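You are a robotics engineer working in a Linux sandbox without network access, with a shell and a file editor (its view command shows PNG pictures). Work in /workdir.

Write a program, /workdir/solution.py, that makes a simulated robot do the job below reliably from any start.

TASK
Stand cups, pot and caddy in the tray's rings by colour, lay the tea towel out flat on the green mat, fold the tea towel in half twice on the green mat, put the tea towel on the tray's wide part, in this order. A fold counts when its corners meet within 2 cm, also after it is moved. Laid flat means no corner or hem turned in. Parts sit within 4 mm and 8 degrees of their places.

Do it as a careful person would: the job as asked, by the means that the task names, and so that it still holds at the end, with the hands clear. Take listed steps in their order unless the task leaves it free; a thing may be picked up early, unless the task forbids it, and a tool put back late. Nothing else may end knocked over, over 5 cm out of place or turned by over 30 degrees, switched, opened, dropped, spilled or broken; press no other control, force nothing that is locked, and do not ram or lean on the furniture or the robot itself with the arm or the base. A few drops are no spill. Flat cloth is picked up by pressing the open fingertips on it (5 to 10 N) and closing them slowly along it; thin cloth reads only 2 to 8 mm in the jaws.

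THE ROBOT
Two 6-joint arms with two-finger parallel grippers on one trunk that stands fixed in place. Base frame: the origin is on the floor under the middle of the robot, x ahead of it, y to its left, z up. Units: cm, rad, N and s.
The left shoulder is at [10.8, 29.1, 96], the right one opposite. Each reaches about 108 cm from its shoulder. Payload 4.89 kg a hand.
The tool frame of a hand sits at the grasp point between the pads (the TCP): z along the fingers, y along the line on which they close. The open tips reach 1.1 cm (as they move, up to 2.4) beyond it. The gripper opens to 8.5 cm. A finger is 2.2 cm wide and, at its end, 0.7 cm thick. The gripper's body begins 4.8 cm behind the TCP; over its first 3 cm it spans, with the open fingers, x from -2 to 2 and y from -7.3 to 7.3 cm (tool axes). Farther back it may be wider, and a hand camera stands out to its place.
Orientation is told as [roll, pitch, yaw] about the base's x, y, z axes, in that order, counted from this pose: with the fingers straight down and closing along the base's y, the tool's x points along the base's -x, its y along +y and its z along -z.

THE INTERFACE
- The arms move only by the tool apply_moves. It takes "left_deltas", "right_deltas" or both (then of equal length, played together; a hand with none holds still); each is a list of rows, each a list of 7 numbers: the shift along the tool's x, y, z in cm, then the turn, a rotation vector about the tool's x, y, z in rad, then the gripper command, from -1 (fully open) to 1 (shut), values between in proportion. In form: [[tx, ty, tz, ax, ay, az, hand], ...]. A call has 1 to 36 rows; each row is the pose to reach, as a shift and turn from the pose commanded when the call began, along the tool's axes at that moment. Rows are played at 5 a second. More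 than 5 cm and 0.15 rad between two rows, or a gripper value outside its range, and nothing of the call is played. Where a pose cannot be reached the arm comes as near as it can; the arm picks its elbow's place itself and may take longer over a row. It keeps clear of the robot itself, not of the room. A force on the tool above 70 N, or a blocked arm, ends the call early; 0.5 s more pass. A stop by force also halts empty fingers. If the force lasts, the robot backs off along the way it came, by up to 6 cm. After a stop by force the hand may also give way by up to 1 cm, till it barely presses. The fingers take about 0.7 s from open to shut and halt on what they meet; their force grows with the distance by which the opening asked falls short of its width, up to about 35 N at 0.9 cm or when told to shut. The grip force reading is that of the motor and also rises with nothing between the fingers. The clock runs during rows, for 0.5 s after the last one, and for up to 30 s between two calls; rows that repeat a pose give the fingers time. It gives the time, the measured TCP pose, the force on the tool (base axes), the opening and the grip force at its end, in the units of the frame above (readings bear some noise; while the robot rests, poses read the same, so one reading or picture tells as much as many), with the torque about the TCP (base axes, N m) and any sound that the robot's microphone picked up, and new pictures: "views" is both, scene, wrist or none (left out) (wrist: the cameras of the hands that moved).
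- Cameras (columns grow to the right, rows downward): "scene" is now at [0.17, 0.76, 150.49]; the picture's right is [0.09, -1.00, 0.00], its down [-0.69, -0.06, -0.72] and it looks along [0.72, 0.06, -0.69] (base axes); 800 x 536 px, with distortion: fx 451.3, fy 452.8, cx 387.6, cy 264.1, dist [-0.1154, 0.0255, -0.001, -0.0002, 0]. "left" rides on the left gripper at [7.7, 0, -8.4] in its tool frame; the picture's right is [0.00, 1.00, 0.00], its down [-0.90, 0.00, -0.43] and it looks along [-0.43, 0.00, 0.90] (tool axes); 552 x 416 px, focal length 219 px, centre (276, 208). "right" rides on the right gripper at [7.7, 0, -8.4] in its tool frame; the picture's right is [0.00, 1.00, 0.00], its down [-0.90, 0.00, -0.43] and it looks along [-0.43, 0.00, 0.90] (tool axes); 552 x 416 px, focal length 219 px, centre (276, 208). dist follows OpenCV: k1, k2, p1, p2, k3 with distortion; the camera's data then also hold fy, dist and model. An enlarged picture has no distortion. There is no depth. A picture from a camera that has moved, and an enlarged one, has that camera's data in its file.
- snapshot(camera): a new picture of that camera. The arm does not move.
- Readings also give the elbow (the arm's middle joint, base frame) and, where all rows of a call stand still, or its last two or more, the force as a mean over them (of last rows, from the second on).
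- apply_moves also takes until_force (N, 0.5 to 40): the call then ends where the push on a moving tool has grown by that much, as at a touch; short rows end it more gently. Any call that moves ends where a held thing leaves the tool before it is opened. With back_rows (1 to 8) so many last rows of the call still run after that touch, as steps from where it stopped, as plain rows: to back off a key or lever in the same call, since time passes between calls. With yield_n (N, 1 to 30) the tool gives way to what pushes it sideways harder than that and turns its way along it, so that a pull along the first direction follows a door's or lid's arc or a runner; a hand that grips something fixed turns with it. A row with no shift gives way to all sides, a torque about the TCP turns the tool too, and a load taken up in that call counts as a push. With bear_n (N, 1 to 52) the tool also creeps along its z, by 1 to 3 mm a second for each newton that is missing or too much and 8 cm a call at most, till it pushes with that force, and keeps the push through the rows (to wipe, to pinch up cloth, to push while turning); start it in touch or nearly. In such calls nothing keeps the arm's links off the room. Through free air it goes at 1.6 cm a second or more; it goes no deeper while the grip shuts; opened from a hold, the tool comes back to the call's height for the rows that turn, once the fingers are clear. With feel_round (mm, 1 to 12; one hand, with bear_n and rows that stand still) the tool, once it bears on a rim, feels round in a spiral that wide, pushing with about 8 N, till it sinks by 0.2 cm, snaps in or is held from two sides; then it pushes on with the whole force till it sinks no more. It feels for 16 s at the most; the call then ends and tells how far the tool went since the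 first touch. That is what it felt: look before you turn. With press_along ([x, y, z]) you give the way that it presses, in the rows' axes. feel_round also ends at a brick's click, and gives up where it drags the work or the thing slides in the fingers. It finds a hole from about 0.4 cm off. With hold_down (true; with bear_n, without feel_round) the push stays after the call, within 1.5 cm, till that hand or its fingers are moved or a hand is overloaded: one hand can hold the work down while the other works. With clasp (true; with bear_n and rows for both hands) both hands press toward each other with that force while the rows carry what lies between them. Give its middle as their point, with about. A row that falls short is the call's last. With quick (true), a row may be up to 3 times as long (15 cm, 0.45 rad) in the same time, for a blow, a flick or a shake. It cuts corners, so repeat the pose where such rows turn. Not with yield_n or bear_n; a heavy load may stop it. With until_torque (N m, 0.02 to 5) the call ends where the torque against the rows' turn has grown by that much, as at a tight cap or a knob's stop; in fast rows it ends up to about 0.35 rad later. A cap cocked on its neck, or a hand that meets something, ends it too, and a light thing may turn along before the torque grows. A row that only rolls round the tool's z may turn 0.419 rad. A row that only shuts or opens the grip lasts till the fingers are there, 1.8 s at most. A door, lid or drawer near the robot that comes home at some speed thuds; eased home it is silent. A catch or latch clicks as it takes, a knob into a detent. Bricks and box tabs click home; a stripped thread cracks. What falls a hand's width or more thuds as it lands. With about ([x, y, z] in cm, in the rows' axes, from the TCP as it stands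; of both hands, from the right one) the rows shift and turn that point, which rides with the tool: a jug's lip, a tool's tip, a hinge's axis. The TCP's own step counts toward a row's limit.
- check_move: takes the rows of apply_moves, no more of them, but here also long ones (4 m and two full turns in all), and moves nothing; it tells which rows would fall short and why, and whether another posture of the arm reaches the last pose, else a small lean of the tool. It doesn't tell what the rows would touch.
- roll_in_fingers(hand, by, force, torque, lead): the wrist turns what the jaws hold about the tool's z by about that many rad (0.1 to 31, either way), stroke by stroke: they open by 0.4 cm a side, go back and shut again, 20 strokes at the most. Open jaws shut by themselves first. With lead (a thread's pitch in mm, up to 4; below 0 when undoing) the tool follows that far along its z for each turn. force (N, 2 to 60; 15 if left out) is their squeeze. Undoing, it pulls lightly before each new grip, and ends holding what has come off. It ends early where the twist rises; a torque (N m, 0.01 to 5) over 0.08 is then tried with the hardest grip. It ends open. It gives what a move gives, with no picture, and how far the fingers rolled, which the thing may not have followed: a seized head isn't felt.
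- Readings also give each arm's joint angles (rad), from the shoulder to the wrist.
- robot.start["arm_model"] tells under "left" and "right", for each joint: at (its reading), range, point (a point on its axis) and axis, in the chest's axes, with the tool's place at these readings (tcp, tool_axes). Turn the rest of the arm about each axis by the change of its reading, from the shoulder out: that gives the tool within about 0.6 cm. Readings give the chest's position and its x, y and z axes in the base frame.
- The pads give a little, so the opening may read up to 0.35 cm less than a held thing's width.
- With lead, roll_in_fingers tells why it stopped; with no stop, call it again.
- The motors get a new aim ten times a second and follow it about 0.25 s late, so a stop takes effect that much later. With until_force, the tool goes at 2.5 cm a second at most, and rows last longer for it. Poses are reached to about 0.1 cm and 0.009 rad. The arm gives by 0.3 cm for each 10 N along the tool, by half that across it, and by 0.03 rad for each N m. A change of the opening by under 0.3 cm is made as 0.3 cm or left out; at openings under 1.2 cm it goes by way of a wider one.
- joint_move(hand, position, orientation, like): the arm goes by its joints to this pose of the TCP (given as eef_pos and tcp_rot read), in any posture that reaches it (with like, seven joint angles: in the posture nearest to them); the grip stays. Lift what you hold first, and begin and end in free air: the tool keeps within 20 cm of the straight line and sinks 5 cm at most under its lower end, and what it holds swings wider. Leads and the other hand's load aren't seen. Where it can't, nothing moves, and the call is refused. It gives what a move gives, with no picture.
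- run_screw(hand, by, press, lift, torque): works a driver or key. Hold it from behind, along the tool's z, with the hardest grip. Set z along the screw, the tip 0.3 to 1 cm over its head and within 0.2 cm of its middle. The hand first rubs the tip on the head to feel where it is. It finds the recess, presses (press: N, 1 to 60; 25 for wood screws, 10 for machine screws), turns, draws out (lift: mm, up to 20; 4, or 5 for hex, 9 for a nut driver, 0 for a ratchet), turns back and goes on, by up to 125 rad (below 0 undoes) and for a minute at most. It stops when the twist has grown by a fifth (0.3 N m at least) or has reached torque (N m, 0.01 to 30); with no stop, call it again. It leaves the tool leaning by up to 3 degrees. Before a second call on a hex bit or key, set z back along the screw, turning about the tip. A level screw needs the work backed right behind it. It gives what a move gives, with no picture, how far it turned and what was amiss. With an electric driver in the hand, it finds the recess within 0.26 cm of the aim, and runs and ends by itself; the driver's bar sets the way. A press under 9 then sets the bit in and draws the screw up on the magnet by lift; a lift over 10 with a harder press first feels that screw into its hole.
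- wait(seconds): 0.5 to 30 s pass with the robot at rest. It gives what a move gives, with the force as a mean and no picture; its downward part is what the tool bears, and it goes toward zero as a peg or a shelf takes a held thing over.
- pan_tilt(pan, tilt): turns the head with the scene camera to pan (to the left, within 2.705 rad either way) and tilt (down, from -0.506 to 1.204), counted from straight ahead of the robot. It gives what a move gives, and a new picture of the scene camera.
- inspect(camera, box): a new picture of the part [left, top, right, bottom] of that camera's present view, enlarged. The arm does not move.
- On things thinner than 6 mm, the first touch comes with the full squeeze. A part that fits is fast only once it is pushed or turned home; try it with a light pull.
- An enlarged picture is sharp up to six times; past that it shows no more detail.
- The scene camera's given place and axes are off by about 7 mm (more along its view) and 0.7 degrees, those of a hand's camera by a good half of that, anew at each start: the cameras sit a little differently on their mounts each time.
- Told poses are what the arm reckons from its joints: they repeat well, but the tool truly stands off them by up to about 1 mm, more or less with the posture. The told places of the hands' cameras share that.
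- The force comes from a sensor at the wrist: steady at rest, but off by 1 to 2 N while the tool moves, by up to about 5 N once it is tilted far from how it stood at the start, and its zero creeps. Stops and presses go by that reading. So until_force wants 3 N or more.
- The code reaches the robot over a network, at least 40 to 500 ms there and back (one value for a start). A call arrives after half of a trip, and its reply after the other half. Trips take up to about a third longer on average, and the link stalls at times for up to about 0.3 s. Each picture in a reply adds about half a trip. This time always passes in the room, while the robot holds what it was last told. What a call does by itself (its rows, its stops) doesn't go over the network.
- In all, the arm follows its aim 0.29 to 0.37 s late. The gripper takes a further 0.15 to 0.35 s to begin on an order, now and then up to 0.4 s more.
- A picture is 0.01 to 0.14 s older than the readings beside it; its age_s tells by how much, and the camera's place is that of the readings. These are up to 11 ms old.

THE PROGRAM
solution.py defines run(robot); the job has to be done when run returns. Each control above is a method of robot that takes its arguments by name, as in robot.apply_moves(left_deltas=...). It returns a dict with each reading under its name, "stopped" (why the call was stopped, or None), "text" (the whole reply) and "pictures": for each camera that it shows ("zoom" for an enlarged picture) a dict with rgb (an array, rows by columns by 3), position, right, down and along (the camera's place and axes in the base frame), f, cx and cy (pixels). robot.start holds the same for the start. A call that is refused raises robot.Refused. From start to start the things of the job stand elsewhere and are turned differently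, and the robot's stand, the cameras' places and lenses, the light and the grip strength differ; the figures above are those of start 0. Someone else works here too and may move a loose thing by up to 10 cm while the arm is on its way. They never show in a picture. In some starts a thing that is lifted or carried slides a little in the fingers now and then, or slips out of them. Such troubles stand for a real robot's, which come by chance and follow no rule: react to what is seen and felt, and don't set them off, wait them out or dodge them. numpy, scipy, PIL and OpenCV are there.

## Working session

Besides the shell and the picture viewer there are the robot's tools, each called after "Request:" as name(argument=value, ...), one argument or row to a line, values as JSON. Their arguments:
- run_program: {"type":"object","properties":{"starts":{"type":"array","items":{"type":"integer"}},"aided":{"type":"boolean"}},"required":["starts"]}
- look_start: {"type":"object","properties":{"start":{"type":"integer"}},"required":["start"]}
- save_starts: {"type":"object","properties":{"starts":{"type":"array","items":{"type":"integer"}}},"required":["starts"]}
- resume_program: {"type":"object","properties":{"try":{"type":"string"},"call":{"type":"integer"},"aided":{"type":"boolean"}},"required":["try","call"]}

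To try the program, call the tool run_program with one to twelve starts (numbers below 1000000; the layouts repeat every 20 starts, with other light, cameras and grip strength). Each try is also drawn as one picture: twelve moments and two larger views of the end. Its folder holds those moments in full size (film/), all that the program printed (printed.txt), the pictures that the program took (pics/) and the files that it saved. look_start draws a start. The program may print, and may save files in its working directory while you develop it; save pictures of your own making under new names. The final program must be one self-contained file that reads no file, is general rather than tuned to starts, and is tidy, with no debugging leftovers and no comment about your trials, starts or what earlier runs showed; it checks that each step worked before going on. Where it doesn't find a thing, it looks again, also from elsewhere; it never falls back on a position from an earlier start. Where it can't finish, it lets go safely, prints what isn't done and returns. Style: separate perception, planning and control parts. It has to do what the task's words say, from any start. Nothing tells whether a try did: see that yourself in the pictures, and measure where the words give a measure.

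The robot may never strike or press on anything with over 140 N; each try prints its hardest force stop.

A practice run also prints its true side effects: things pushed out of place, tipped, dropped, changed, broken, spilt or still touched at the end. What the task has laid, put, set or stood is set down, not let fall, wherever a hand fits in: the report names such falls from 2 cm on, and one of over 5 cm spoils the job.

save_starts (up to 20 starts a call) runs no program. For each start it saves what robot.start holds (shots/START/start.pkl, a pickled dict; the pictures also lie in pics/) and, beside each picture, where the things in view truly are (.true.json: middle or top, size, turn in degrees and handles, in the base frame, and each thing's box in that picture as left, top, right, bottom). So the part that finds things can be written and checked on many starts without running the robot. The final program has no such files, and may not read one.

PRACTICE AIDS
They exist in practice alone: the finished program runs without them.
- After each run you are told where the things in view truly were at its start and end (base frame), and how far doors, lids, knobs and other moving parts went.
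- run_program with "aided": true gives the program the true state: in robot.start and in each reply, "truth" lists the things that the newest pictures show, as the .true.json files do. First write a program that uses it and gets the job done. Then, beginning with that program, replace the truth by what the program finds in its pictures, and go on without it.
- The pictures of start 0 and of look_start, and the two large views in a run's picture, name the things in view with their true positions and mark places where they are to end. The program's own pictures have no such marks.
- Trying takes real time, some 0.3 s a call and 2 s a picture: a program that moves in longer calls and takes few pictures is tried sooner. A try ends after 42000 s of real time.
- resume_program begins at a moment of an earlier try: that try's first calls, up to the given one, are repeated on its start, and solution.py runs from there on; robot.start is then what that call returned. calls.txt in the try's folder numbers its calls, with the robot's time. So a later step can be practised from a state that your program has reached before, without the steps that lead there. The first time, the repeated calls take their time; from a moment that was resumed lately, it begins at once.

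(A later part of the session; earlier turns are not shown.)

```bash
cd /workdir; cat src/00_head.py src/10_geometry.py src/20_camera.py src/22_mat.py src/30_towel.py
```

```text
"""Sets a tea tray: cups, pot and caddy go into their rings, then the tea towel is spread on
the green mat, folded in half twice and laid on the tray's wide part.

Parts: geometry, perception, planning, control, and the job's steps. Units are cm, rad and N,
in the robot's base frame.
"""
import functools
import itertools
import math
from dataclasses import dataclass, replace

import cv2
import numpy as np
from scipy import ndimage, optimize
from scipy.spatial.transform import Rotation



# ======================================================================================
# Geometry
# ======================================================================================

UP = np.array([0.0, 0.0, 1.0])
TOOL_DOWN = np.diag([-1.0, 1.0, -1.0])


def unit(vector):
    vector = np.asarray(vector, float)
    return vector / max(np.linalg.norm(vector), 1e-9)


def distance(a, b):
    return float(np.linalg.norm(np.asarray(a, float) - np.asarray(b, float)))


def heading(angle):
    return np.array([math.cos(angle), math.sin(angle)])


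def angle_of(vector):
    return math.atan2(vector[1], vector[0])


def left_of(vector):
    return np.array([-vector[1], vector[0]])


def wrap(angle):
    return (angle + math.pi) % (2 * math.pi) - math.pi


def at_height(xy, z):
    """Points of the plane (any leading shape) as 3D points at height z."""
    xy = np.asarray(xy, float)[..., :2]
    return np.concatenate([xy, np.broadcast_to(z, xy.shape[:-1])[..., None]], axis=-1)


def turn(rotation_vector):
    return Rotation.from_rotvec(rotation_vector).as_matrix()


@dataclass
class Pose:
    """A hand's pose: fingers down, turned by yaw, then leaned the way `lean` points and by
    as many rad as it is long. The jaws close across the yaw's heading; the camera sits behind."""
    position: np.ndarray
    yaw: float = 0.0
    lean: np.ndarray = (0.0, 0.0)

    def __post_init__(self):
        self.position, self.lean = np.array(self.position, float), np.array(self.lean, float)
        self.axes = turn(at_height(-left_of(self.lean), 0.0)) @ turn(self.yaw * UP) @ TOOL_DOWN

    @classmethod
    def placing(cls, tool_point, place, yaw, lean):
        """The pose that puts a point given in tool axes at a place."""
        return cls(place - cls(np.zeros(3), yaw, lean).axes @ tool_point, yaw, lean)

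    @classmethod
    def from_readings(cls, position, roll_pitch_yaw, yaw_near):
        axes = Rotation.from_euler("xyz", roll_pitch_yaw).as_matrix() @ TOOL_DOWN
        lean = unit(axes[:2, 2]) * math.acos(min(1.0, -axes[2, 2]))
        upright = turn(at_height(left_of(lean), 0.0)) @ axes
        return cls(position, yaw_near + wrap(angle_of(-upright[:, 0]) - yaw_near), lean)

    def place_of(self, tool_points):
        return self.position + np.asarray(tool_points, float) @ self.axes.T

    def shifted(self, shift):
        return Pose(self.position + shift, self.yaw, self.lean)

    def raised_to(self, z):
        return Pose(at_height(self.position, z), self.yaw, self.lean)

    def toward(self, other, share):
        return Pose(self.position + share * (other.position - self.position),
                    self.yaw + share * (other.yaw - self.yaw),
                    self.lean + share * (other.lean - self.lean))

    def turn_to(self, other):
        """An upper bound on the angle turned on the way to another pose."""
        return abs(other.yaw - self.yaw) + distance(other.lean, self.lean)


@dataclass
class Rectangle:
    centre: np.ndarray
    along: np.ndarray
    length: float
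    width: float

    @classmethod
    def around(cls, points):
        """The smallest rectangle round the points; `along` follows its longer side."""
        centre, (first, second), degrees = cv2.minAreaRect(np.float32(points))
        along = heading(math.radians(degrees))
        if first < second:
            first, second, along = second, first, left_of(along)
        return cls(np.array(centre), along, first, second)

    def point(self, along, across):
        """The point at these shares (-1 to 1) of the half length and half width."""
        return (self.centre + along * self.length / 2 * self.along
                + across * self.width / 2 * left_of(self.along))

    def corners(self, grown=0.0):
        return np.array([self.point(a, b) + grown * (a * self.along + b * left_of(self.along))
                         for a, b in ((-1, -1), (1, -1), (1, 1), (-1, 1))])

    def margin(self, points):
        """How far inside the outline each point lies; negative outside."""
        offset = np.asarray(points, float)[..., :2] - self.centre
        return np.minimum(self.length / 2 - np.abs(offset @ self.along),
                          self.width / 2 - np.abs(offset @ left_of(self.along)))


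@dataclass
class Quadrangle:
    """Four corners: near right, far right, far left, near left."""
    corners: np.ndarray

    @classmethod
    def fitting(cls, points):
        """The quadrangle whose sides pass closest to the points of an outline."""
        rough = Rectangle.around(points).corners()
        rough = np.roll(rough, -np.argmin(rough.sum(axis=1)), axis=0)
        fit = optimize.least_squares(lambda values: cls(values.reshape(4, 2)).margin(points),
                                     rough.ravel(), loss="soft_l1", f_scale=0.2)
        return cls(fit.x.reshape(4, 2))

    @property
    def sides(self):
        return list(zip(self.corners, np.roll(self.corners, -1, axis=0)))

    @property
    def depths(self):
        """The lengths of the right and of the left side."""
        return np.array([distance(*side) for side in self.sides[0::2]])

    @property
    def breadths(self):
        """The lengths of the far and of the near side."""
        return np.array([distance(*side) for side in self.sides[1::2]])

    @property
    def diagonals(self):
        """Both diagonals, the shorter one first, each as its left end and its right end."""
        return sorted((self.corners[[2, 0]], self.corners[[3, 1]]), key=lambda ends: distance(*ends))

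    @property
    def skew(self):
        return distance(*self.diagonals[1]) - distance(*self.diagonals[0])

    def point(self, ahead, aside):
        """The point at these shares (-1 to 1) of the way from the middle to the far and left side."""
        return np.array([(1 + a * ahead) * (1 + b * aside) / 4
                         for a, b in ((-1, -1), (1, -1), (1, 1), (-1, 1))]) @ self.corners

    def margin(self, points):
        """How far inside the outline each point lies; negative outside."""
        return np.min([(points - a) @ left_of(unit(b - a)) for a, b in self.sides], axis=0)

    def misfit(self, points):
        """How far at most an outline strays from the sides, or falls short of the corners."""
        gaps = np.linalg.norm(self.corners[:, None] - points, axis=2).min(axis=1)
        return max(np.abs(self.margin(points)).max(), gaps.max())


# ======================================================================================
# Perception: cameras
# ======================================================================================

FULLY_OPEN = 8.5


class View:
    """One picture with its camera's pose and lens; for a hand camera, the jaws' opening too."""

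    def __init__(self, picture, mount=np.zeros(6), white=np.ones(3), opening=None):
        told_axes = np.array([picture["right"], picture["down"], picture["along"]], float).T
        self.axes = told_axes @ turn(mount[3:])
        self.position = np.array(picture["position"], float) + told_axes @ mount[:3]
        self.focal = np.array([picture["f"], picture.get("fy", picture["f"])], float)
        self.centre = np.array([picture["cx"], picture["cy"]], float) - 0.5
        self.distortion = np.array(picture.get("dist", np.zeros(5)), float)
        self.raw, self.white, self.opening = picture["rgb"], white, opening

    def rgb(self):
        """The picture without the camera's colour cast."""
        return np.float32(self.raw / self.white)

    def project(self, points):
        """Pixels of the points, and whether each is in the picture and clear of the hand."""
        local = (np.asarray(points, float) - self.position) @ self.axes
        flat = local[..., :2] / np.maximum(local[..., 2:], 1e-3)
        x, y = flat[..., 0], flat[..., 1]
        seen = (local[..., 2] > 0) & (x * x + y * y < 2.5)
        if self.opening is not None:
            seen &= ~self.behind_hand(x, y)
        if self.distortion.any():
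            k1, k2, p1, p2, k3 = self.distortion
            r2 = np.minimum(x * x + y * y, 2.5)
            radial = 1 + r2 * (k1 + r2 * (k2 + r2 * k3))
            flat = np.stack([x * radial + 2 * p1 * x * y + p2 * (r2 + 2 * x * x),
                             y * radial + p1 * (r2 + 2 * y * y) + 2 * p2 * x * y], axis=-1)
        pixels = flat * self.focal + self.centre
        seen &= ((pixels >= 0) & (pixels <= np.array(self.raw.shape[1::-1]) - 1)).all(axis=-1)
        return pixels, seen

    def behind_hand(self, x, y):
        """Whether the hand that carries this camera hides these directions of view."""
        gap = 0.087 * self.opening / 2 - 0.05
        outer = gap + 0.2 + 1.2 * np.maximum(y - 0.12, 0) + 2.0 * np.maximum(y - 0.3, 0)
        return (y > 0.68) | ((y > 0.12) & (np.abs(x) > gap) & (np.abs(x) < outer))

    def sample(self, image, points):
        """Values of an image of this view at the points, and which of them are seen."""
        pixels, seen = self.project(points)
        listed = np.float32(pixels).reshape(-1, 2)
        padded = np.resize(listed, (-(-len(listed) // 1024), 1024, 2))
        values = cv2.remap(image, padded, None, cv2.INTER_LINEAR)
        values = values.reshape(-1, *image.shape[2:])[:len(listed)]
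        return values.reshape(seen.shape + image.shape[2:]), seen


class TopView:
    """A rectangular piece of a level plane as if seen from straight above."""

    def __init__(self, view, low, high, z, cell):
        self.low, self.cell = np.asarray(low, float), cell
        shape = np.ceil((np.asarray(high) - self.low) / cell).astype(int)
        self.grid = self.place(np.moveaxis(np.indices(shape), 0, -1))
        self.rgb, self.seen = view.sample(view.rgb, at_height(self.grid, z))

    def place(self, index):
        return self.low + np.asarray(index) * self.cell

    def lookup(self, image, points):
        """Values of an image on this grid at the nearest cells; zero beyond its border."""
        index = np.rint((np.asarray(points)[..., :2] - self.low) / self.cell).astype(int)
        inside = ((index >= 0) & (index < image.shape[:2])).all(axis=-1)
        index = index * inside[..., None]
        return image[index[..., 0], index[..., 1]] * inside


def chroma(rgb):
    """Log ratios green to red and blue to green: colour apart from brightness."""
    logs = np.log(np.maximum(rgb, 0) + 6.0)
    return logs[..., 1] - logs[..., 0], logs[..., 2] - logs[..., 1]


def is_green(rgb):
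    over_red, blue_over = chroma(rgb)
    return (over_red > 0.1) & (blue_over < 0.02)


def is_blue(rgb):
    over_red, blue_over = chroma(rgb)
    return (blue_over > 0.2) & (over_red > 0.1)


def is_red(rgb):
    over_red, blue_over = chroma(rgb)
    return (over_red < -0.55) & (blue_over > -0.45)


def is_white(rgb):
    over_red, blue_over = chroma(rgb)
    return (np.abs(over_red + 0.03) < 0.13) & (np.abs(blue_over + 0.02) < 0.15)


def is_wood(rgb):
    over_red, blue_over = chroma(rgb)
    return (np.abs(over_red + 0.25) < 0.2) & (np.abs(blue_over + 0.5) < 0.25)


def white_of(colours):
    """A camera's colour cast, from colours of which the brighter ones are truly white."""
    colours = np.float32(colours).reshape(-1, 3)
    unclipped = colours[colours.max(axis=1) < 245]
    colours = unclipped if len(unclipped) > 20 else colours
    bright = colours[colours.min(axis=1) >= np.percentile(colours.min(axis=1), 85)]
    return np.median(bright / np.maximum(bright.mean(axis=1, keepdims=True), 1), axis=0)


def disc(radius):
    size = 2 * int(round(radius)) + 1
    return cv2.getStructuringElement(cv2.MORPH_ELLIPSE, (size, size))


def opened(mask, radius):
    return cv2.morphologyEx(np.uint8(mask), cv2.MORPH_OPEN, disc(radius)) > 0


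def closed(mask, radius):
    return cv2.morphologyEx(np.uint8(mask), cv2.MORPH_CLOSE, disc(radius)) > 0


def heaviest_patch(mask, weight=None):
    """The connected part of a mask with the most cells, or with the most weight."""
    labels, count = ndimage.label(mask)
    if count == 0:
        return mask
    sums = np.bincount(labels.ravel(), (mask if weight is None else weight & mask).ravel())
    return (labels == np.argmax(sums)) & mask


# ======================================================================================
# Perception: the mat, which also serves to calibrate the hand cameras
# ======================================================================================

WORKSPACE = (np.array([30.0, -75.0]), np.array([125.0, 75.0]))
MAT_SIZE = np.array([54.0, 52.0])


def guess_table_height(first, second):
    """The height at which two views agree best about where the green mat lies."""
    def agreement(z):
        tops = [TopView(view, *WORKSPACE, z, 1.0) for view in (first, second)]
        both = tops[0].seen & tops[1].seen
        a, b = (is_green(top.rgb) & both for top in tops)
        return (a & b).sum() / ((a | b).sum() + 100)

    heights = np.arange(55.0, 92.0, 0.5)
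    scores = [agreement(z) for z in heights]
    return float(heights[np.argmax(scores)]) if max(scores) > 0.5 else None


def find_mat(view, z):
    """The mat's outline, or None. `along` is the side that runs to the robot's left."""
    top = TopView(view, *WORKSPACE, z, 0.4)
    patch = heaviest_patch(opened(closed(is_green(top.rgb) & top.seen, 1), 10))
    if patch.sum() * top.cell ** 2 < 1200:
        return None
    rough = Rectangle.around(top.grid[opened(patch, 25) if opened(patch, 25).any() else patch])
    along = max((rough.along, left_of(rough.along)), key=lambda axis: abs(axis[1]))
    axes = np.array([along, left_of(along)]) * np.sign(along[1])
    local = top.grid[patch] @ axes.T
    ends = []
    for axis in (0, 1):
        lanes = np.rint(local[:, 1 - axis]).astype(int)
        labels, names = lanes - lanes.min() + 1, np.unique(lanes - lanes.min() + 1)
        ends.append([np.median(extreme(local[:, axis], labels, names))
                     for extreme in (ndimage.minimum, ndimage.maximum)])
    ends = np.array(ends)
    return Rectangle(ends.mean(axis=1) @ axes, axes[0], *(ends[:, 1] - ends[:, 0] + top.cell))


def mat_border(mat, step=0.7):
    """Points along the mat's four sides, with their outward normals and side numbers."""
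    points, normals, sides = [], [], []
    corners = mat.corners()
    for side, (start, end) in enumerate(zip(corners, np.roll(corners, -1, axis=0))):
        shares = np.arange(2.0, distance(start, end) - 2.0, step) / distance(start, end)
        points += list(start + shares[:, None] * (end - start))
        normals += [-left_of(unit(end - start))] * len(shares)
        sides += [side] * len(shares)
    return np.array(points), np.array(normals), np.array(sides)


def table_white(views, mat, z):
    """A camera's colour cast, from the white table top round the mat."""
    points, normals, _ = mat_border(mat)
    beside = at_height([points + offset * normals for offset in (1.5, 2.2, 3.0, 4.0)], z)
    samples = [view.sample(view.raw, beside) for view in views]
    colours = np.float32(np.concatenate([values[seen] for values, seen in samples]))
    bright = colours.min(axis=1) > 0.6 * np.percentile(np.append(colours.min(axis=1), 115), 90)
    colours = colours[bright & (colours.max(axis=1) < 245)]
    if len(colours) < 30:
        return white_of(views[0].raw)
    return np.median(colours / colours.mean(axis=1, keepdims=True), axis=0)


def mat_edge_pixels(view, mat, z, reach):
    """Pixels where a view shows the step from mat to table, with their side numbers."""
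    points, normals, sides = mat_border(mat)
    offsets = np.arange(-reach - 0.6, reach + 0.6, 0.05)
    lines = points[:, None] + offsets[:, None] * normals[:, None]
    colours, seen = view.sample(view.rgb, at_height(lines, z))
    rise = ndimage.gaussian_filter1d(colours[..., 0], 2.0, axis=1, order=1)
    peak = np.argmax(rise[:, 12:-12], axis=1) + 12
    rows = np.arange(len(points))
    inner, outer = colours[rows, peak - 12], colours[rows, peak + 12]
    good = (seen.all(axis=1) & is_green(inner) & ~is_green(outer)
            & (outer[:, 0] > 1.4 * inner[:, 0]))
    near_peak = np.abs(np.arange(len(offsets)) - peak[:, None]) <= 8
    weights = np.maximum(rise - 0.3 * rise[rows, peak, None], 0) * near_peak + 1e-9
    found = points + normals * (weights @ offsets / weights.sum(axis=1))[:, None]
    return view.project(at_height(found[good], z))[0], sides[good]


def calibrate_mount(pictures, white, opening, mat, z):
    """How a camera truly sits, from its pictures of the mat's edges.

    Returns its shift and turn, the mat's outline (refined if there are several pictures), and
    the typical misfit in pixels. How far blur shifts the edges is fitted along with them.
    """
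    doubt = 2.0 if len(pictures) > 1 else 1e-3
    spread = np.array([0.5] * 3 + [0.008] * 3 + [0.2, doubt, doubt, 0.02 * doubt])

    def outline_after(change):
        return Rectangle(mat.centre + change[7:9], heading(angle_of(mat.along) + change[9]),
                         *MAT_SIZE)

    def misfits(change, edges):
        corners, parts = at_height(outline_after(change).corners(), z), []
        for picture, (pixels, sides) in zip(pictures, edges):
            view = View(picture, change[:6])
            lines = np.cross(corners - view.position, np.roll(corners, -1, 0) - view.position)
            lines = lines @ view.axes
            lines /= np.linalg.norm(lines[:, :2], axis=1, keepdims=True)
            parts.append((at_height(pixels - view.centre, view.focal[0]) * lines[sides]).sum(axis=1))
        return np.concatenate(parts) - change[6]

    change = np.zeros(len(spread))
    for reach, scale in ((4.0, 2.0), (1.5, 0.7), (0.5, 0.3)):
        edges = [mat_edge_pixels(View(picture, change[:6], white, opening), outline_after(change),
                                 z, reach) for picture in pictures]
        change = optimize.least_squares(lambda c: np.r_[misfits(c, edges), 0.3 * c / spread],
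                                        change, loss="soft_l1", f_scale=scale, x_scale=spread).x
    rest = np.abs(misfits(change, edges))
    return change[:6], outline_after(change), np.median(rest) if len(rest) > 80 else math.inf


# ======================================================================================
# Perception: the towel
# ======================================================================================

TOWEL_LENGTH, TOWEL_WIDTH = 43.3, 29.4
TOWEL_AREA = TOWEL_LENGTH * TOWEL_WIDTH
STRIPE_PITCH, STRIPE_WIDTH = 4.92, 1.03


def thin_blue(rgb, seen, cell):
    """Which cells of a top view are blue and too narrow for anything but a stripe."""
    blue = is_blue(rgb) & seen
    return blue & ~opened(blue, 2.0 / cell)


def stripe_spots(view, low, high, z, spacing=2.0):
    """Places at height z in a region where the towel's blue stripes are seen."""
    top = TopView(view, low, high, z, 0.25)
    stripes = thin_blue(top.rgb, top.seen, top.cell)
    spots = top.grid[stripes & heaviest_patch(closed(stripes, 12), stripes)]
    return spacing * np.unique(np.rint(spots / spacing), axis=0)


def stripes_end(spots, outward):
    """Where the stripes of a heap end on one side, and the way that they run there."""
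    near_end = spots[spots @ outward > (spots @ outward).max() - 5.0]
    gaps = (near_end[:, None] - near_end).reshape(-1, 2)
    gaps = gaps[np.linalg.norm(gaps, axis=1) < 3.0]
    way = np.linalg.eigh(gaps.T @ gaps + 0.1 * len(gaps) * np.outer(outward, outward))[1][:, 1]
    way = way * np.sign(way @ outward)
    last = near_end[near_end @ way > (near_end @ way).max() - 3.0] @ left_of(way)
    return (near_end @ way).max() * way + (last.min() + last.max()) / 2 * left_of(way), way


@dataclass(eq=False)
class Tip:
    """A point of the towel's outline that juts out, with the directions of its two edges.

    likeness (0 to 1) tells how much it looks like one of the towel's own corners; then
    `along` follows the long hem.
    """
    place: np.ndarray
    along: np.ndarray
    across: np.ndarray
    likeness: float


class TowelView:
    """The towel's outline and stripes, as one view shows them on a plain, level ground."""

    CELL = 0.15

    def __init__(self, view, ground, z, has_ground_colour):
        corners = ground.corners(2.0)
        self.top = top = TopView(view, corners.min(axis=0), corners.max(axis=0), z + 0.15, self.CELL)
        rgb = cv2.GaussianBlur(top.rgb, (0, 0), 0.8)
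        within = (ground.margin(top.grid) > 0.35) & top.seen
        self.stripes = thin_blue(rgb, within, self.CELL)
        self.bare = has_ground_colour(rgb) & within
        if self.bare.any():
            tints = np.stack(chroma(rgb), axis=-1)
            usual = np.median(tints[self.bare], axis=0)
            self.bare &= tints @ usual > usual @ usual / 2
        cloth = heaviest_patch(opened(within & ~self.bare, 2), self.stripes)
        self.outline = self.trace_outline(cloth) if (cloth & self.stripes).any() else np.zeros((0, 2))
        cloth = np.zeros(cloth.shape, np.uint8)
        if len(self.outline):
            self.outline = self.sharpened(self.outline, view, z + 0.15)
            cv2.fillPoly(cloth, [np.int32(np.rint((self.outline - top.low) / self.CELL))[:, ::-1]], 1)
        self.area = cloth.sum() * self.CELL ** 2
        self.is_open = self.area > 0.75 * TOWEL_AREA
        self.depth = (ndimage.distance_transform_edt(cloth)
                      - ndimage.distance_transform_edt(1 - cloth)) * self.CELL

    def trace_outline(self, cloth, step=0.2):
        """Evenly spaced points round the cloth, counterclockwise."""
        contours = cv2.findContours(np.uint8(cloth), cv2.RETR_EXTERNAL, cv2.CHAIN_APPROX_NONE)[0]
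        points = self.top.place(max(contours, key=len)[::-1, 0, ::-1])
        points = ndimage.gaussian_filter1d(points, 1.0, axis=0, mode="wrap")
        if cv2.contourArea(np.float32(points), oriented=True) < 0:
            points = points[::-1]
        travelled = np.r_[0, np.cumsum(np.linalg.norm(np.diff(points, axis=0), axis=1))]
        stations = np.arange(0, travelled[-1], step)
        return np.stack([np.interp(stations, travelled, axis) for axis in points.T], axis=1)

    @staticmethod
    def sharpened(outline, view, z):
        """The outline, moved sideways to where the picture changes most steeply."""
        tangents = ndimage.gaussian_filter1d(outline, 2.0, axis=0, order=1, mode="wrap")
        normals = tangents[:, ::-1] * (1, -1) / (np.linalg.norm(tangents, axis=1)[:, None] + 1e-9)
        offsets = np.arange(-0.9, 0.61, 0.05)
        colours = view.sample(view.rgb, at_height(
            outline[:, None] + offsets[:, None] * normals[:, None], z))[0]
        steepness = np.linalg.norm(ndimage.gaussian_filter1d(colours, 1.5, axis=1, order=1), axis=2)
        shifts = offsets[np.argmax(steepness * (np.abs(offsets + 0.1) < 0.45), axis=1)]
        return outline + ndimage.median_filter(shifts, 7, mode="wrap")[:, None] * normals

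    def quadrangle(self):
        return Quadrangle.fitting(self.outline)

    def middle_line_near(self, spot, across):
        """The point of the top layer's lengthwise middle line next to a spot, told by the stripes."""
        depths = np.arange(0.05, TOWEL_WIDTH, 0.1)
        pattern = (depths % STRIPE_PITCH < STRIPE_WIDTH) - STRIPE_WIDTH / STRIPE_PITCH
        band = spot + np.arange(-1.5, 1.51, 0.15)[:, None, None, None] * left_of(across)
        shifts, options = np.arange(-2.0, 2.01, 0.05), []
        for from_blue_hem in (1, -1):
            offsets = shifts[:, None] + from_blue_hem * (depths - TOWEL_WIDTH / 2)
            blue = self.top.lookup(self.stripes, band + offsets[..., None] * across).mean(axis=0)
            fits = ndimage.gaussian_filter1d(blue @ pattern, 4.0)
            options.append((fits.max(), shifts[np.argmax(fits)]))
        return spot + max(options)[1] * across

    def stripe_normals(self):
        """The direction across each stripe as a complex number of twice its angle; else zero."""
        dx, dy = np.gradient(ndimage.gaussian_filter(np.float32(self.stripes), 2.0))
        doubled = ndimage.gaussian_filter((dx + 1j * dy) ** 2, 4.0)
        return self.stripes * doubled / (np.abs(doubled) + 1e-9)

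    def striped_share(self, start, end):
        """The share of a line beside which stripes run along it, as they do by an open long hem."""
        across = left_of(unit(end - start))
        normals = self.top.lookup(self.stripe_normals, np.linspace(start, end, 24)[2:-2, None]
                                  + np.arange(-5.5, 5.6, 0.3)[:, None] * across)
        return ((normals / complex(*across) ** 2).real > 0.8).any(axis=1).mean()

    def tips(self):
        """The outline's jutting points."""
        ahead, behind = (np.roll(self.outline, shift, axis=0) - self.outline for shift in (-10, 10))
        angles = (np.arctan2(*behind.T[::-1]) - np.arctan2(*ahead.T[::-1])) % (2 * math.pi)
        sharpest = (angles == ndimage.minimum_filter1d(angles, 15, mode="wrap")) & (angles < 2.35)
        return [self.tip_at(index) for index in np.flatnonzero(sharpest)]

    def tip_at(self, index):
        """The tip at a point of the outline, read as the kind of corner that it resembles most."""
        sides = [self.outline.take(index + way * np.arange(3, 19), axis=0, mode="wrap")
                 for way in (1, -1)]
        lines = [(side.mean(axis=0), unit(side[8:].mean(axis=0) - side[:8].mean(axis=0)))
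                 for side in sides]
        (a, first), (b, second) = lines
        crossing = a + first * np.linalg.lstsq(np.c_[first, -second], b - a, rcond=None)[0][0]
        place = crossing if distance(crossing, self.outline[index]) < 0.8 else self.outline[index]
        bend = max(np.abs((side - middle) @ left_of(way)).max()
                   for side, (middle, way) in zip(sides, lines))
        squareness = math.exp(-(first @ second / 0.45) ** 2 - (bend / 0.5) ** 2)
        squareness *= self.top.lookup(self.bare, place - 0.7 * unit(first + second))
        return max((Tip(place, along, across, squareness * self.match(place, along, across, blue_hem))
                    for along, across in ((first, second), (second, first))
                    for blue_hem in (True, False)), key=lambda tip: tip.likeness)

    def match(self, corner, along, across, blue_hem):
        """How well (0 to 1) the stripes next to a point are those at a corner of the towel."""
        def blue_at(depths):
            runs = np.linspace(0.6, 3.6, 11)[:, None, None]
            return self.top.lookup(self.stripes, corner + runs * along + depths[:, None] * across)

        white_width = TOWEL_WIDTH % STRIPE_PITCH - STRIPE_WIDTH
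        stripe = (0.0 if blue_hem else white_width) + STRIPE_WIDTH * np.array([0.15, 0.5, 0.85])
        gap = (STRIPE_WIDTH if blue_hem else 0.0) + np.linspace(0.5, white_width - 0.7, 6)
        return float(blue_at(stripe).any(axis=1).mean() * (1 - blue_at(gap).mean()) ** 4)
```

```bash
cd /workdir; cat src/40_reach.py src/44_pinches.py src/46_tracks.py
```

```text
# ======================================================================================
# Planning: what the arms reach, and the hand's shape
# ======================================================================================

HANDS = ("left", "right")
CAMERA_PLACE = np.array([7.7, 0.0, -8.4])
CAMERA_AXES = np.array([[0.0, 1.0, 0.0], [-0.903, 0.0, -0.43], [-0.43, 0.0, 0.903]])
CAMERA_AIM = np.array([-0.243, 0.0, 0.97])
FINGER_HALF_WIDTH, FINGER_THICKNESS = 1.1, 0.75


class Trouble(Exception):
    """A step cannot go on as it was planned."""


class Arm:
    """Which poses one arm can take, from the robot's description of its joints."""

    def __init__(self, start, hand):
        model = start["arm_model"][hand]
        points, axes = np.array(model["point"], float), np.array(model["axis"], float)
        tcp, fingers = np.array(model["tcp"], float), np.array(model["tool_axes"][2], float)
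        links = np.diff(points[[1, 3, 4]], axis=0)
        self.base = points[0] + start["chest position"]
        self.span = np.linalg.norm(np.cross(links, axes[1]), axis=1).sum()
        self.wrist_length = abs((points[6] - points[5]) @ axes[5])
        self.hand_length = (tcp - points[5]) @ fingers
        self.side_offset = (tcp - self.hand_length * fingers - points[0]) @ axes[1]
        self.roll_limit = model["range"][6][1] - 0.15
        self.turns_yaw = np.array([axes[0, 2], 0, 0, 0, 0, 0, axes[6, 2]])

    def rough_yaw(self, joint_angles):
        """The hand's yaw with its whole turns, which the orientation alone doesn't tell."""
        return float(self.turns_yaw @ joint_angles)

    def outward(self, place):
        return unit(place[:2] - self.base[:2])

    def reaches(self, pose, spare=1.2):
        fingers = pose.axes[:, 2]
        wrist = pose.position - self.hand_length * fingers - self.base
        azimuth = angle_of(wrist) - math.asin(self.side_offset / max(math.hypot(*wrist[:2]), 20))
        hinge = at_height(left_of(heading(azimuth)), 0.0)
        forearm_end = wrist - self.wrist_length * unit(np.cross(fingers, hinge))
        stretch = np.linalg.norm(np.cross(forearm_end, hinge))
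        return stretch < self.span - spare and abs(pose.yaw - azimuth) < self.roll_limit

    def placing(self, tool_point, place, yaw, lean=(0.0, 0.0)):
        """The pose that puts a tool point at a place, leaned outward as far as that takes."""
        for extra in np.arange(0.0, 1.2, 0.04):
            pose = Pose.placing(tool_point, place, yaw, lean + extra * self.outward(place))
            if self.reaches(pose):
                return pose
        raise Trouble(f"{np.round(place)} is out of reach")

    def eased(self, pose):
        """The pose itself or, if it is a little too far, leaned outward about the fingertips."""
        if self.reaches(pose, 0.7):
            return pose
        return self.placing(SHUT_TIP, pose.place_of(SHUT_TIP), pose.yaw, pose.lean)

    def viewpoint(self, target, standoff, yaw=0.0, tilt=0.0):
        """A pose from which the hand's camera has the target in view, clear of the fingers."""
        return self.placing(CAMERA_PLACE + standoff * CAMERA_AIM, target, yaw, tilt * heading(yaw))


def tip_reach(opening):
    """How far the fingertips stand out beyond the TCP."""
    return math.sqrt(5.7 ** 2 - (opening / 2 - 0.5) ** 2) - 3.3


SHUT_TIP = tip_reach(0.0) * UP


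def hand_shape(opening):
    """The hand as balls in tool axes: their centres and radii."""
    tip, inner = tip_reach(opening), opening / 2
    balls = [(x, side * (inner + y), tip - back, 0.0) for side in (-1, 1)
             for x in (-FINGER_HALF_WIDTH, 0.0, FINGER_HALF_WIDTH)
             for y in (0.0, FINGER_THICKNESS) for back in (0.0, 1.2, 2.4, 3.6)]
    balls += [(x, side * (inner + y), tip - back, 0.7) for side in (-1, 1) for x in (-0.7, 0.7)
              for y, back in ((1.0, 4.4), (1.8, 5.4), (2.4, 6.8))]
    balls += [(0.0, y, -6.8, 2.0) for y in np.linspace(-inner - 1, inner + 1, 5)]
    balls += [(0.0, 0.0, z, 4.2) for z in (-11.0, -15.0, -19.0)] + [(0.0, 0.0, -24.0, 6.0)]
    balls += [(CAMERA_PLACE[0], y, CAMERA_PLACE[2] - 1.0, 2.8) for y in (-1.0, 1.0)]
    balls = np.array(balls)
    return balls[:, :3], balls[:, 3]


def path_rows(paths, pace):
    """Poses for each row along the hands' paths, evenly spaced and gentle at both ends."""
    rows = {hand: [] for hand in paths}
    legs = len(next(iter(paths.values()))) - 1
    for leg in range(legs):
        ends = {hand: path[leg:leg + 2] for hand, path in paths.items()}
        count = math.ceil(max(max(distance(a.position, b.position) / pace, a.turn_to(b) / 0.14)
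                              for a, b in ends.values()) + 1e-6)
        marks = list(np.arange(1.0, count + 1))
        if count > 1:
            marks = [0.4] * (leg == 0) + marks[:-1] + [count - 0.4] * (leg == legs - 1) + marks[-1:]
        for hand, (a, b) in ends.items():
            rows[hand] += [a.toward(b, mark / count) for mark in marks]
    return rows


# ======================================================================================
# Planning: where to pinch the towel
# ======================================================================================

AHEAD, LEFTWARD = np.array([1.0, 0.0]), np.array([0.0, 1.0])
SIDE = {"left": 1, "right": -1}
TRAIL = {hand: unit([0.35, side]) for hand, side in SIDE.items()}  # from a hand to the tail it lays
PINCH_OPENINGS = {1: 3.5, 2: 6.0, 4: 8.0}  # by layers: only a high ridge takes the lower ones along


@dataclass
class Pinch:
    """Open fingertips set down at a spot; the ridge that they raise has the hand's yaw."""
    arm: Arm
    spot: np.ndarray
    ridge: np.ndarray
    opening: float
    pose: Pose

    def at(self, xy, z, turned=0.0, lean=(0.0, 0.0)):
        """The pose that has the shut fingertips at another place."""
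        return self.arm.placing(SHUT_TIP, at_height(xy, z), self.pose.yaw + turned, np.array(lean))


def turn_between(first, second):
    return wrap(angle_of(second) - angle_of(first))


def plan_pinch(arm, spot, ridge, z, opening, later_ridge=None):
    """The handiest way to set both fingertips down astride a ridge, or None; and its cost.

    The hand leans only about its closing line. With a later ridge, it may face either way,
    and has room to be turned to that.
    """
    half_turns = (0,) if later_ridge is None else (0, -1, 1, -2, 2)
    turned = 0.0 if later_ridge is None else turn_between(ridge, later_ridge)
    best = (None, math.inf)
    for half_turn, lean in itertools.product(half_turns, np.arange(-0.7, 0.71, 0.05)):
        yaw = angle_of(ridge) + half_turn * math.pi
        cost = 2 * lean ** 2 + 0.3 * (half_turn % 2) + 0.03 * abs(yaw)
        if cost < best[1] and abs(yaw + turned) < arm.roll_limit - 0.7:
            tips = at_height(spot, z + FINGER_HALF_WIDTH * abs(math.sin(lean)))
            pose = Pose.placing(tip_reach(opening) * UP, tips, yaw, lean * heading(yaw))
            if arm.reaches(pose) and arm.reaches(pose.shifted(4.0 * UP)):
                best = (Pinch(arm, spot, ridge, opening, pose), cost)
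    return best


def spot_near(towel, tip, ridge, opening, spare):
    """The place next to a tip at which both fingertips come down well within the cloth."""
    spots = tip.place + square_of_shifts(7.0, 0.2)[:, :2]
    spots = np.vstack([spots[towel.top.lookup(towel.depth, spots) > 0], tip.place])
    pads = np.array([a * FINGER_HALF_WIDTH * ridge + b * opening / 2 * left_of(ridge)
                     for a in (-1, 1) for b in (-1, 1)])
    depths = towel.top.lookup(towel.depth, spots[:, None] + pads).min(axis=1)
    return spots[np.argmin(np.linalg.norm(spots - tip.place, axis=1)
                           + 4.0 * spare * np.maximum(spare - depths, 0))]


class Misses:
    """Where the towel was tried in vain; there the next pinch goes further in, and wider."""

    def __init__(self):
        self.places = []

    def count(self, place):
        return sum(distance(place, other) < 6.0 for other in self.places)


def plan_tip_pinch(arm, towel, tip, ridge, z, misses, later_ridge):
    """A pinch at a tip, and its cost. If the arm can't reach it otherwise, it is set askew."""
    count = min(misses.count(tip.place), 3)
    opening = PINCH_OPENINGS[1] + 0.7 * count
    for skew in (0.0, 0.3, -0.3, 0.6, -0.6):
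        skewed = heading(angle_of(ridge) + skew)
        spot = spot_near(towel, tip, skewed, opening, 0.75 + 0.4 * count)
        pinch, cost = plan_pinch(arm, spot, skewed, z, opening, later_ridge)
        if pinch:
            return pinch, cost + abs(skew)
    return None, math.inf


def plan_spread(arms, towel, z, misses, shunned_way):
    """Pinches at the two tips that are likeliest to be the ends of a long hem, or None; and the
    way in which to lay the towel out, which is such that the hem leads and doesn't fold back."""
    best = (0.0, None, None)
    for pair in itertools.permutations(towel.tips(), 2):
        span, line = distance(pair[0].place, pair[1].place), unit(pair[0].place - pair[1].place)
        may_be_hem = span < TOWEL_LENGTH + 2
        if span < TOWEL_WIDTH + 1 or line[1] < 0.3 or (towel.is_open and not may_be_hem):
            continue
        corners = [tip for hand, tip in zip(HANDS, pair) if -SIDE[hand] * tip.along @ line > 0.92]
        as_hem = (may_be_hem * (1 + 2 * sum(tip.likeness for tip in corners))
                  * towel.striped_share(pair[0].place, pair[1].place) ** 2)
        merit = (math.prod((0.4 + tip.likeness) * 0.6 ** misses.count(tip.place) for tip in pair)
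                 * (0.5 + as_hem) * min(span / TOWEL_LENGTH, 1.05) ** 4)
        pinches = {}
        for hand, tip in zip(HANDS, pair):
            pinches[hand], cost = plan_tip_pinch(arms[hand], towel, tip, -SIDE[hand] * line, z,
                                                 misses, -SIDE[hand] * LEFTWARD)
            merit *= math.exp(-0.5 * cost)
        body_is_near = sum(tip.likeness * tip.across @ left_of(line) for tip in corners) > 0.5
        way = AHEAD if body_is_near else -AHEAD
        merit *= 0.3 if way @ shunned_way > 0.5 else 1.0
        if merit > best[0]:
            best = (merit, pinches, way)
    return best[1:]


def plan_lift(arms, towel, z, misses):
    """A hand and its pinch at the tip that is likeliest to be a corner, or None."""
    best = (0.0, None)
    for tip, hand in itertools.product(towel.tips(), HANDS):
        pinch, cost = plan_tip_pinch(arms[hand], towel, tip, unit(tip.along + tip.across), z,
                                     misses, TRAIL[hand])
        merit = ((0.3 + tip.likeness) * distance(tip.place, towel.outline.mean(axis=0))
                 * 0.5 ** misses.count(tip.place) * math.exp(-cost))
        if merit > best[0]:
            best = (merit, (hand, pinch))
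    return best[1]


def plan_fetch(arm, spots, obstacles, misses):
    """A pinch on a heap that is known by its stripes: at its left end, else where there is room."""
    heap = Rectangle.around(spots)
    end, outward = stripes_end(spots, heap.along * np.sign(heap.along[1]))
    places = [end - inset * outward for inset in (2.6, 4.0)]
    places += sorted(spots[::max(len(spots) // 40, 1)], key=lambda spot: distance(spot, end))
    for spot in places[min(misses.count(end), 1):]:
        opening = PINCH_OPENINGS[1] + 1.2 * min(misses.count(spot), 3)
        z = obstacles.tray.ground_at(spot)
        pinch, _ = plan_pinch(arm, spot, -outward, z, opening, TRAIL["left"])
        if pinch and misses.count(spot) < 4 and obstacles.leave_room_for(pinch):
            return pinch
    return None


def plan_stroke(arm, spot, shift, z):
    """First and last pose of a hand that presses on the towel at a spot and shifts it."""
    ends = at_height([spot, spot + shift], 0.0)
    farther = max(ends, key=lambda end: distance(end[:2], arm.base[:2]))
    pinch, _ = plan_pinch(arm, farther[:2], AHEAD, z, PINCH_OPENINGS[1])
    if pinch is None:
        raise Trouble("the towel's far side is out of reach")
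    return [pinch.pose.shifted(end - farther) for end in ends]


def plan_slide(arms, towel, way, goal_x, least, z):
    """Strokes that slide the towel's leading corners the given way, to goal_x but at least so far."""
    inside = towel.top.grid[towel.depth > 2.7]
    spots = {hand: inside[np.argmax(inside @ (way + SIDE[hand] * LEFTWARD))] for hand in HANDS}
    if spots["left"][1] - spots["right"][1] < 20:
        raise Trouble("the towel offers no two corners to slide it by")
    wanted = np.array([(goal_x - spot[0]) * way[0] - 2.7 for spot in spots.values()])
    shifts = np.clip(wanted.mean(), least, 12.0) + np.clip(wanted - wanted.mean(), -2.0, 2.0)
    return {hand: plan_stroke(arms[hand], spots[hand], shift * way, z)
            for hand, shift in zip(HANDS, shifts)}


def plan_squaring(arms, outline, z):
    """Strokes that draw the ends of a skewed towel's shorter diagonal apart."""
    ends = outline.diagonals[0]
    way = unit(ends[0] - ends[1])
    return {hand: plan_stroke(arms[hand], end - SIDE[hand] * 5.0 * way,
                              SIDE[hand] * (outline.skew / 4 + 0.3) * way, z)
            for hand, end in zip(HANDS, ends)}


def plan_crease(arms, ends, z, layers):
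    """Pinches near the ends of a crease that is to be; the first end is the left hand's."""
    way, pinches = unit(ends[0] - ends[1]), {}
    for hand, end in zip(HANDS, ends):
        ridge = -SIDE[hand] * way if abs(way[1]) > 0.7 else way * np.sign(way[0])
        spot = end - SIDE[hand] * (1.6 + 0.2 * layers) * way
        pinches[hand], _ = plan_pinch(arms[hand], spot, ridge, z, PINCH_OPENINGS[layers])
    if not all(pinches.values()):
        raise Trouble("the towel's middle line is out of reach")
    return pinches


def second_crease(towel):
    """The ends of the line on which a half-folded towel is to be creased, the left one first;
    and how far the lower layer lies beyond the upper one at the open end."""
    half = towel.quadrangle
    across = unit(half.point(1, 0) - half.point(-1, 0))
    first, second = (towel.middle_line_near(half.point(0, aside), across) for aside in (0.55, -0.75))
    way = unit(first - second)
    ends = [first + (half.point(0, aside) - first) @ way * way for aside in (1, -1)]
    return ends, 2 * (half.point(0, -1) - ends[1]) @ across


# ======================================================================================
# Planning: the paths that lay, fold and drag the towel
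# ======================================================================================

@dataclass
class Hold:
    """Two pinches that are carried as one. A bearing is that from the right one to the left."""
    pinches: dict

    def __post_init__(self):
        left, right = (self.pinches[hand].spot for hand in HANDS)
        self.middle, self.bearing = (left + right) / 2, angle_of(left - right)
        self.span = distance(left, right)

    def paths(self, stations):
        """Each hand's poses at stations of middle, z, bearing and, if given, lean."""
        return {hand: [pinch.at(middle + SIDE[hand] * self.span / 2 * heading(bearing), z,
                                wrap(bearing - self.bearing), *lean)
                       for middle, z, bearing, *lean in stations]
                for hand, pinch in self.pinches.items()}

    def lifting(self, middle, bearing, table_z, height):
        """Stations that lift the cloth clear and then bring it over another place."""
        return [(self.middle + gone * (middle - self.middle), table_z + risen * height,
                 self.bearing + gone * wrap(bearing - self.bearing))
                for gone, risen in ((0.0, 0.3), (0.1, 0.8), (0.5, 1.0), (1.0, 1.0))]


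def laying_track(hang, travel, last_height, glide=9.0):
    """(Distance gone, height) of a hand that lays hanging cloth out behind itself.

    The tail starts well clear and glides onto the table at a shallow angle, so that it isn't
    turned under. At the end the cloth is dragged a little, which smooths it.
    """
    return [(0.0, hang + 2.8), (glide, hang - 0.3 * glide + 1.1),
            (min(0.85 * hang + 0.67 * glide, travel - 4.0), 0.2 * hang + 1.0),
            (travel - 2.0, last_height + 1.0), (travel, last_height)]


def rounded(corners):
    """A smooth path along a polygon."""
    points = np.array(corners, float)
    for _ in range(3):
        cuts = np.minimum(0.25, 6.0 / np.linalg.norm(np.diff(points, axis=0), axis=1))[:, None]
        steps = np.diff(points, axis=0) * cuts
        inner = np.stack([points[:-1] + steps, points[1:] - steps], axis=1).reshape(-1, 2)
        points = np.vstack([points[:1], inner[1:-1], points[-1:]])
    return points


def trailing_headings(path, first, length=4.0):
    """The headings along a path of something that is towed and starts with the first."""
    headings = [first]
    for step in np.diff(path, axis=0):
        askew = wrap(angle_of(step) - headings[-1])
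        headings.append(headings[-1] + askew * (1 - math.exp(-np.linalg.norm(step) / length)))
    return headings


def way_into(tray):
    """The direction in which to enter the wide part, over one of its short sides."""
    along = tray.wide_part.along
    return along * np.sign(along @ (AHEAD + LEFTWARD))


def towing_track(tray, start, first_heading, lead):
    """(Place, z, heading) of a hand that tows the folded towel low over the table and the rim.

    It ends as far beyond the wide part's middle as the hand leads the towel's middle. Hanging
    freely, the layers would shift against each other.
    """
    way, middle = way_into(tray), tray.wide_part.centre
    run_up = middle - (Tray.HALF + 11.0) * way
    swing = 2.0 * unit(run_up - start) @ left_of(way) * left_of(way)  # the tail cuts the corner
    corners = rounded([start, run_up + swing, middle + lead * way])
    gone = np.r_[0, np.cumsum(np.linalg.norm(np.diff(corners, axis=0), axis=1))]
    stations = np.linspace(0, gone[-1], int(gone[-1] / 2.2) + 2)
    path = np.stack([np.interp(stations, gone, axis) for axis in corners.T], axis=1)
    past_rim = stations - (gone[-1] - lead - Tray.HALF)
    heights = np.interp(past_rim, (-14.0, -5.0, 3.0, Tray.HALF + lead), (3.0, 6.3, 6.3, 1.7))
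    return list(zip(path, tray.table_z + heights, trailing_headings(path, first_heading)))
```

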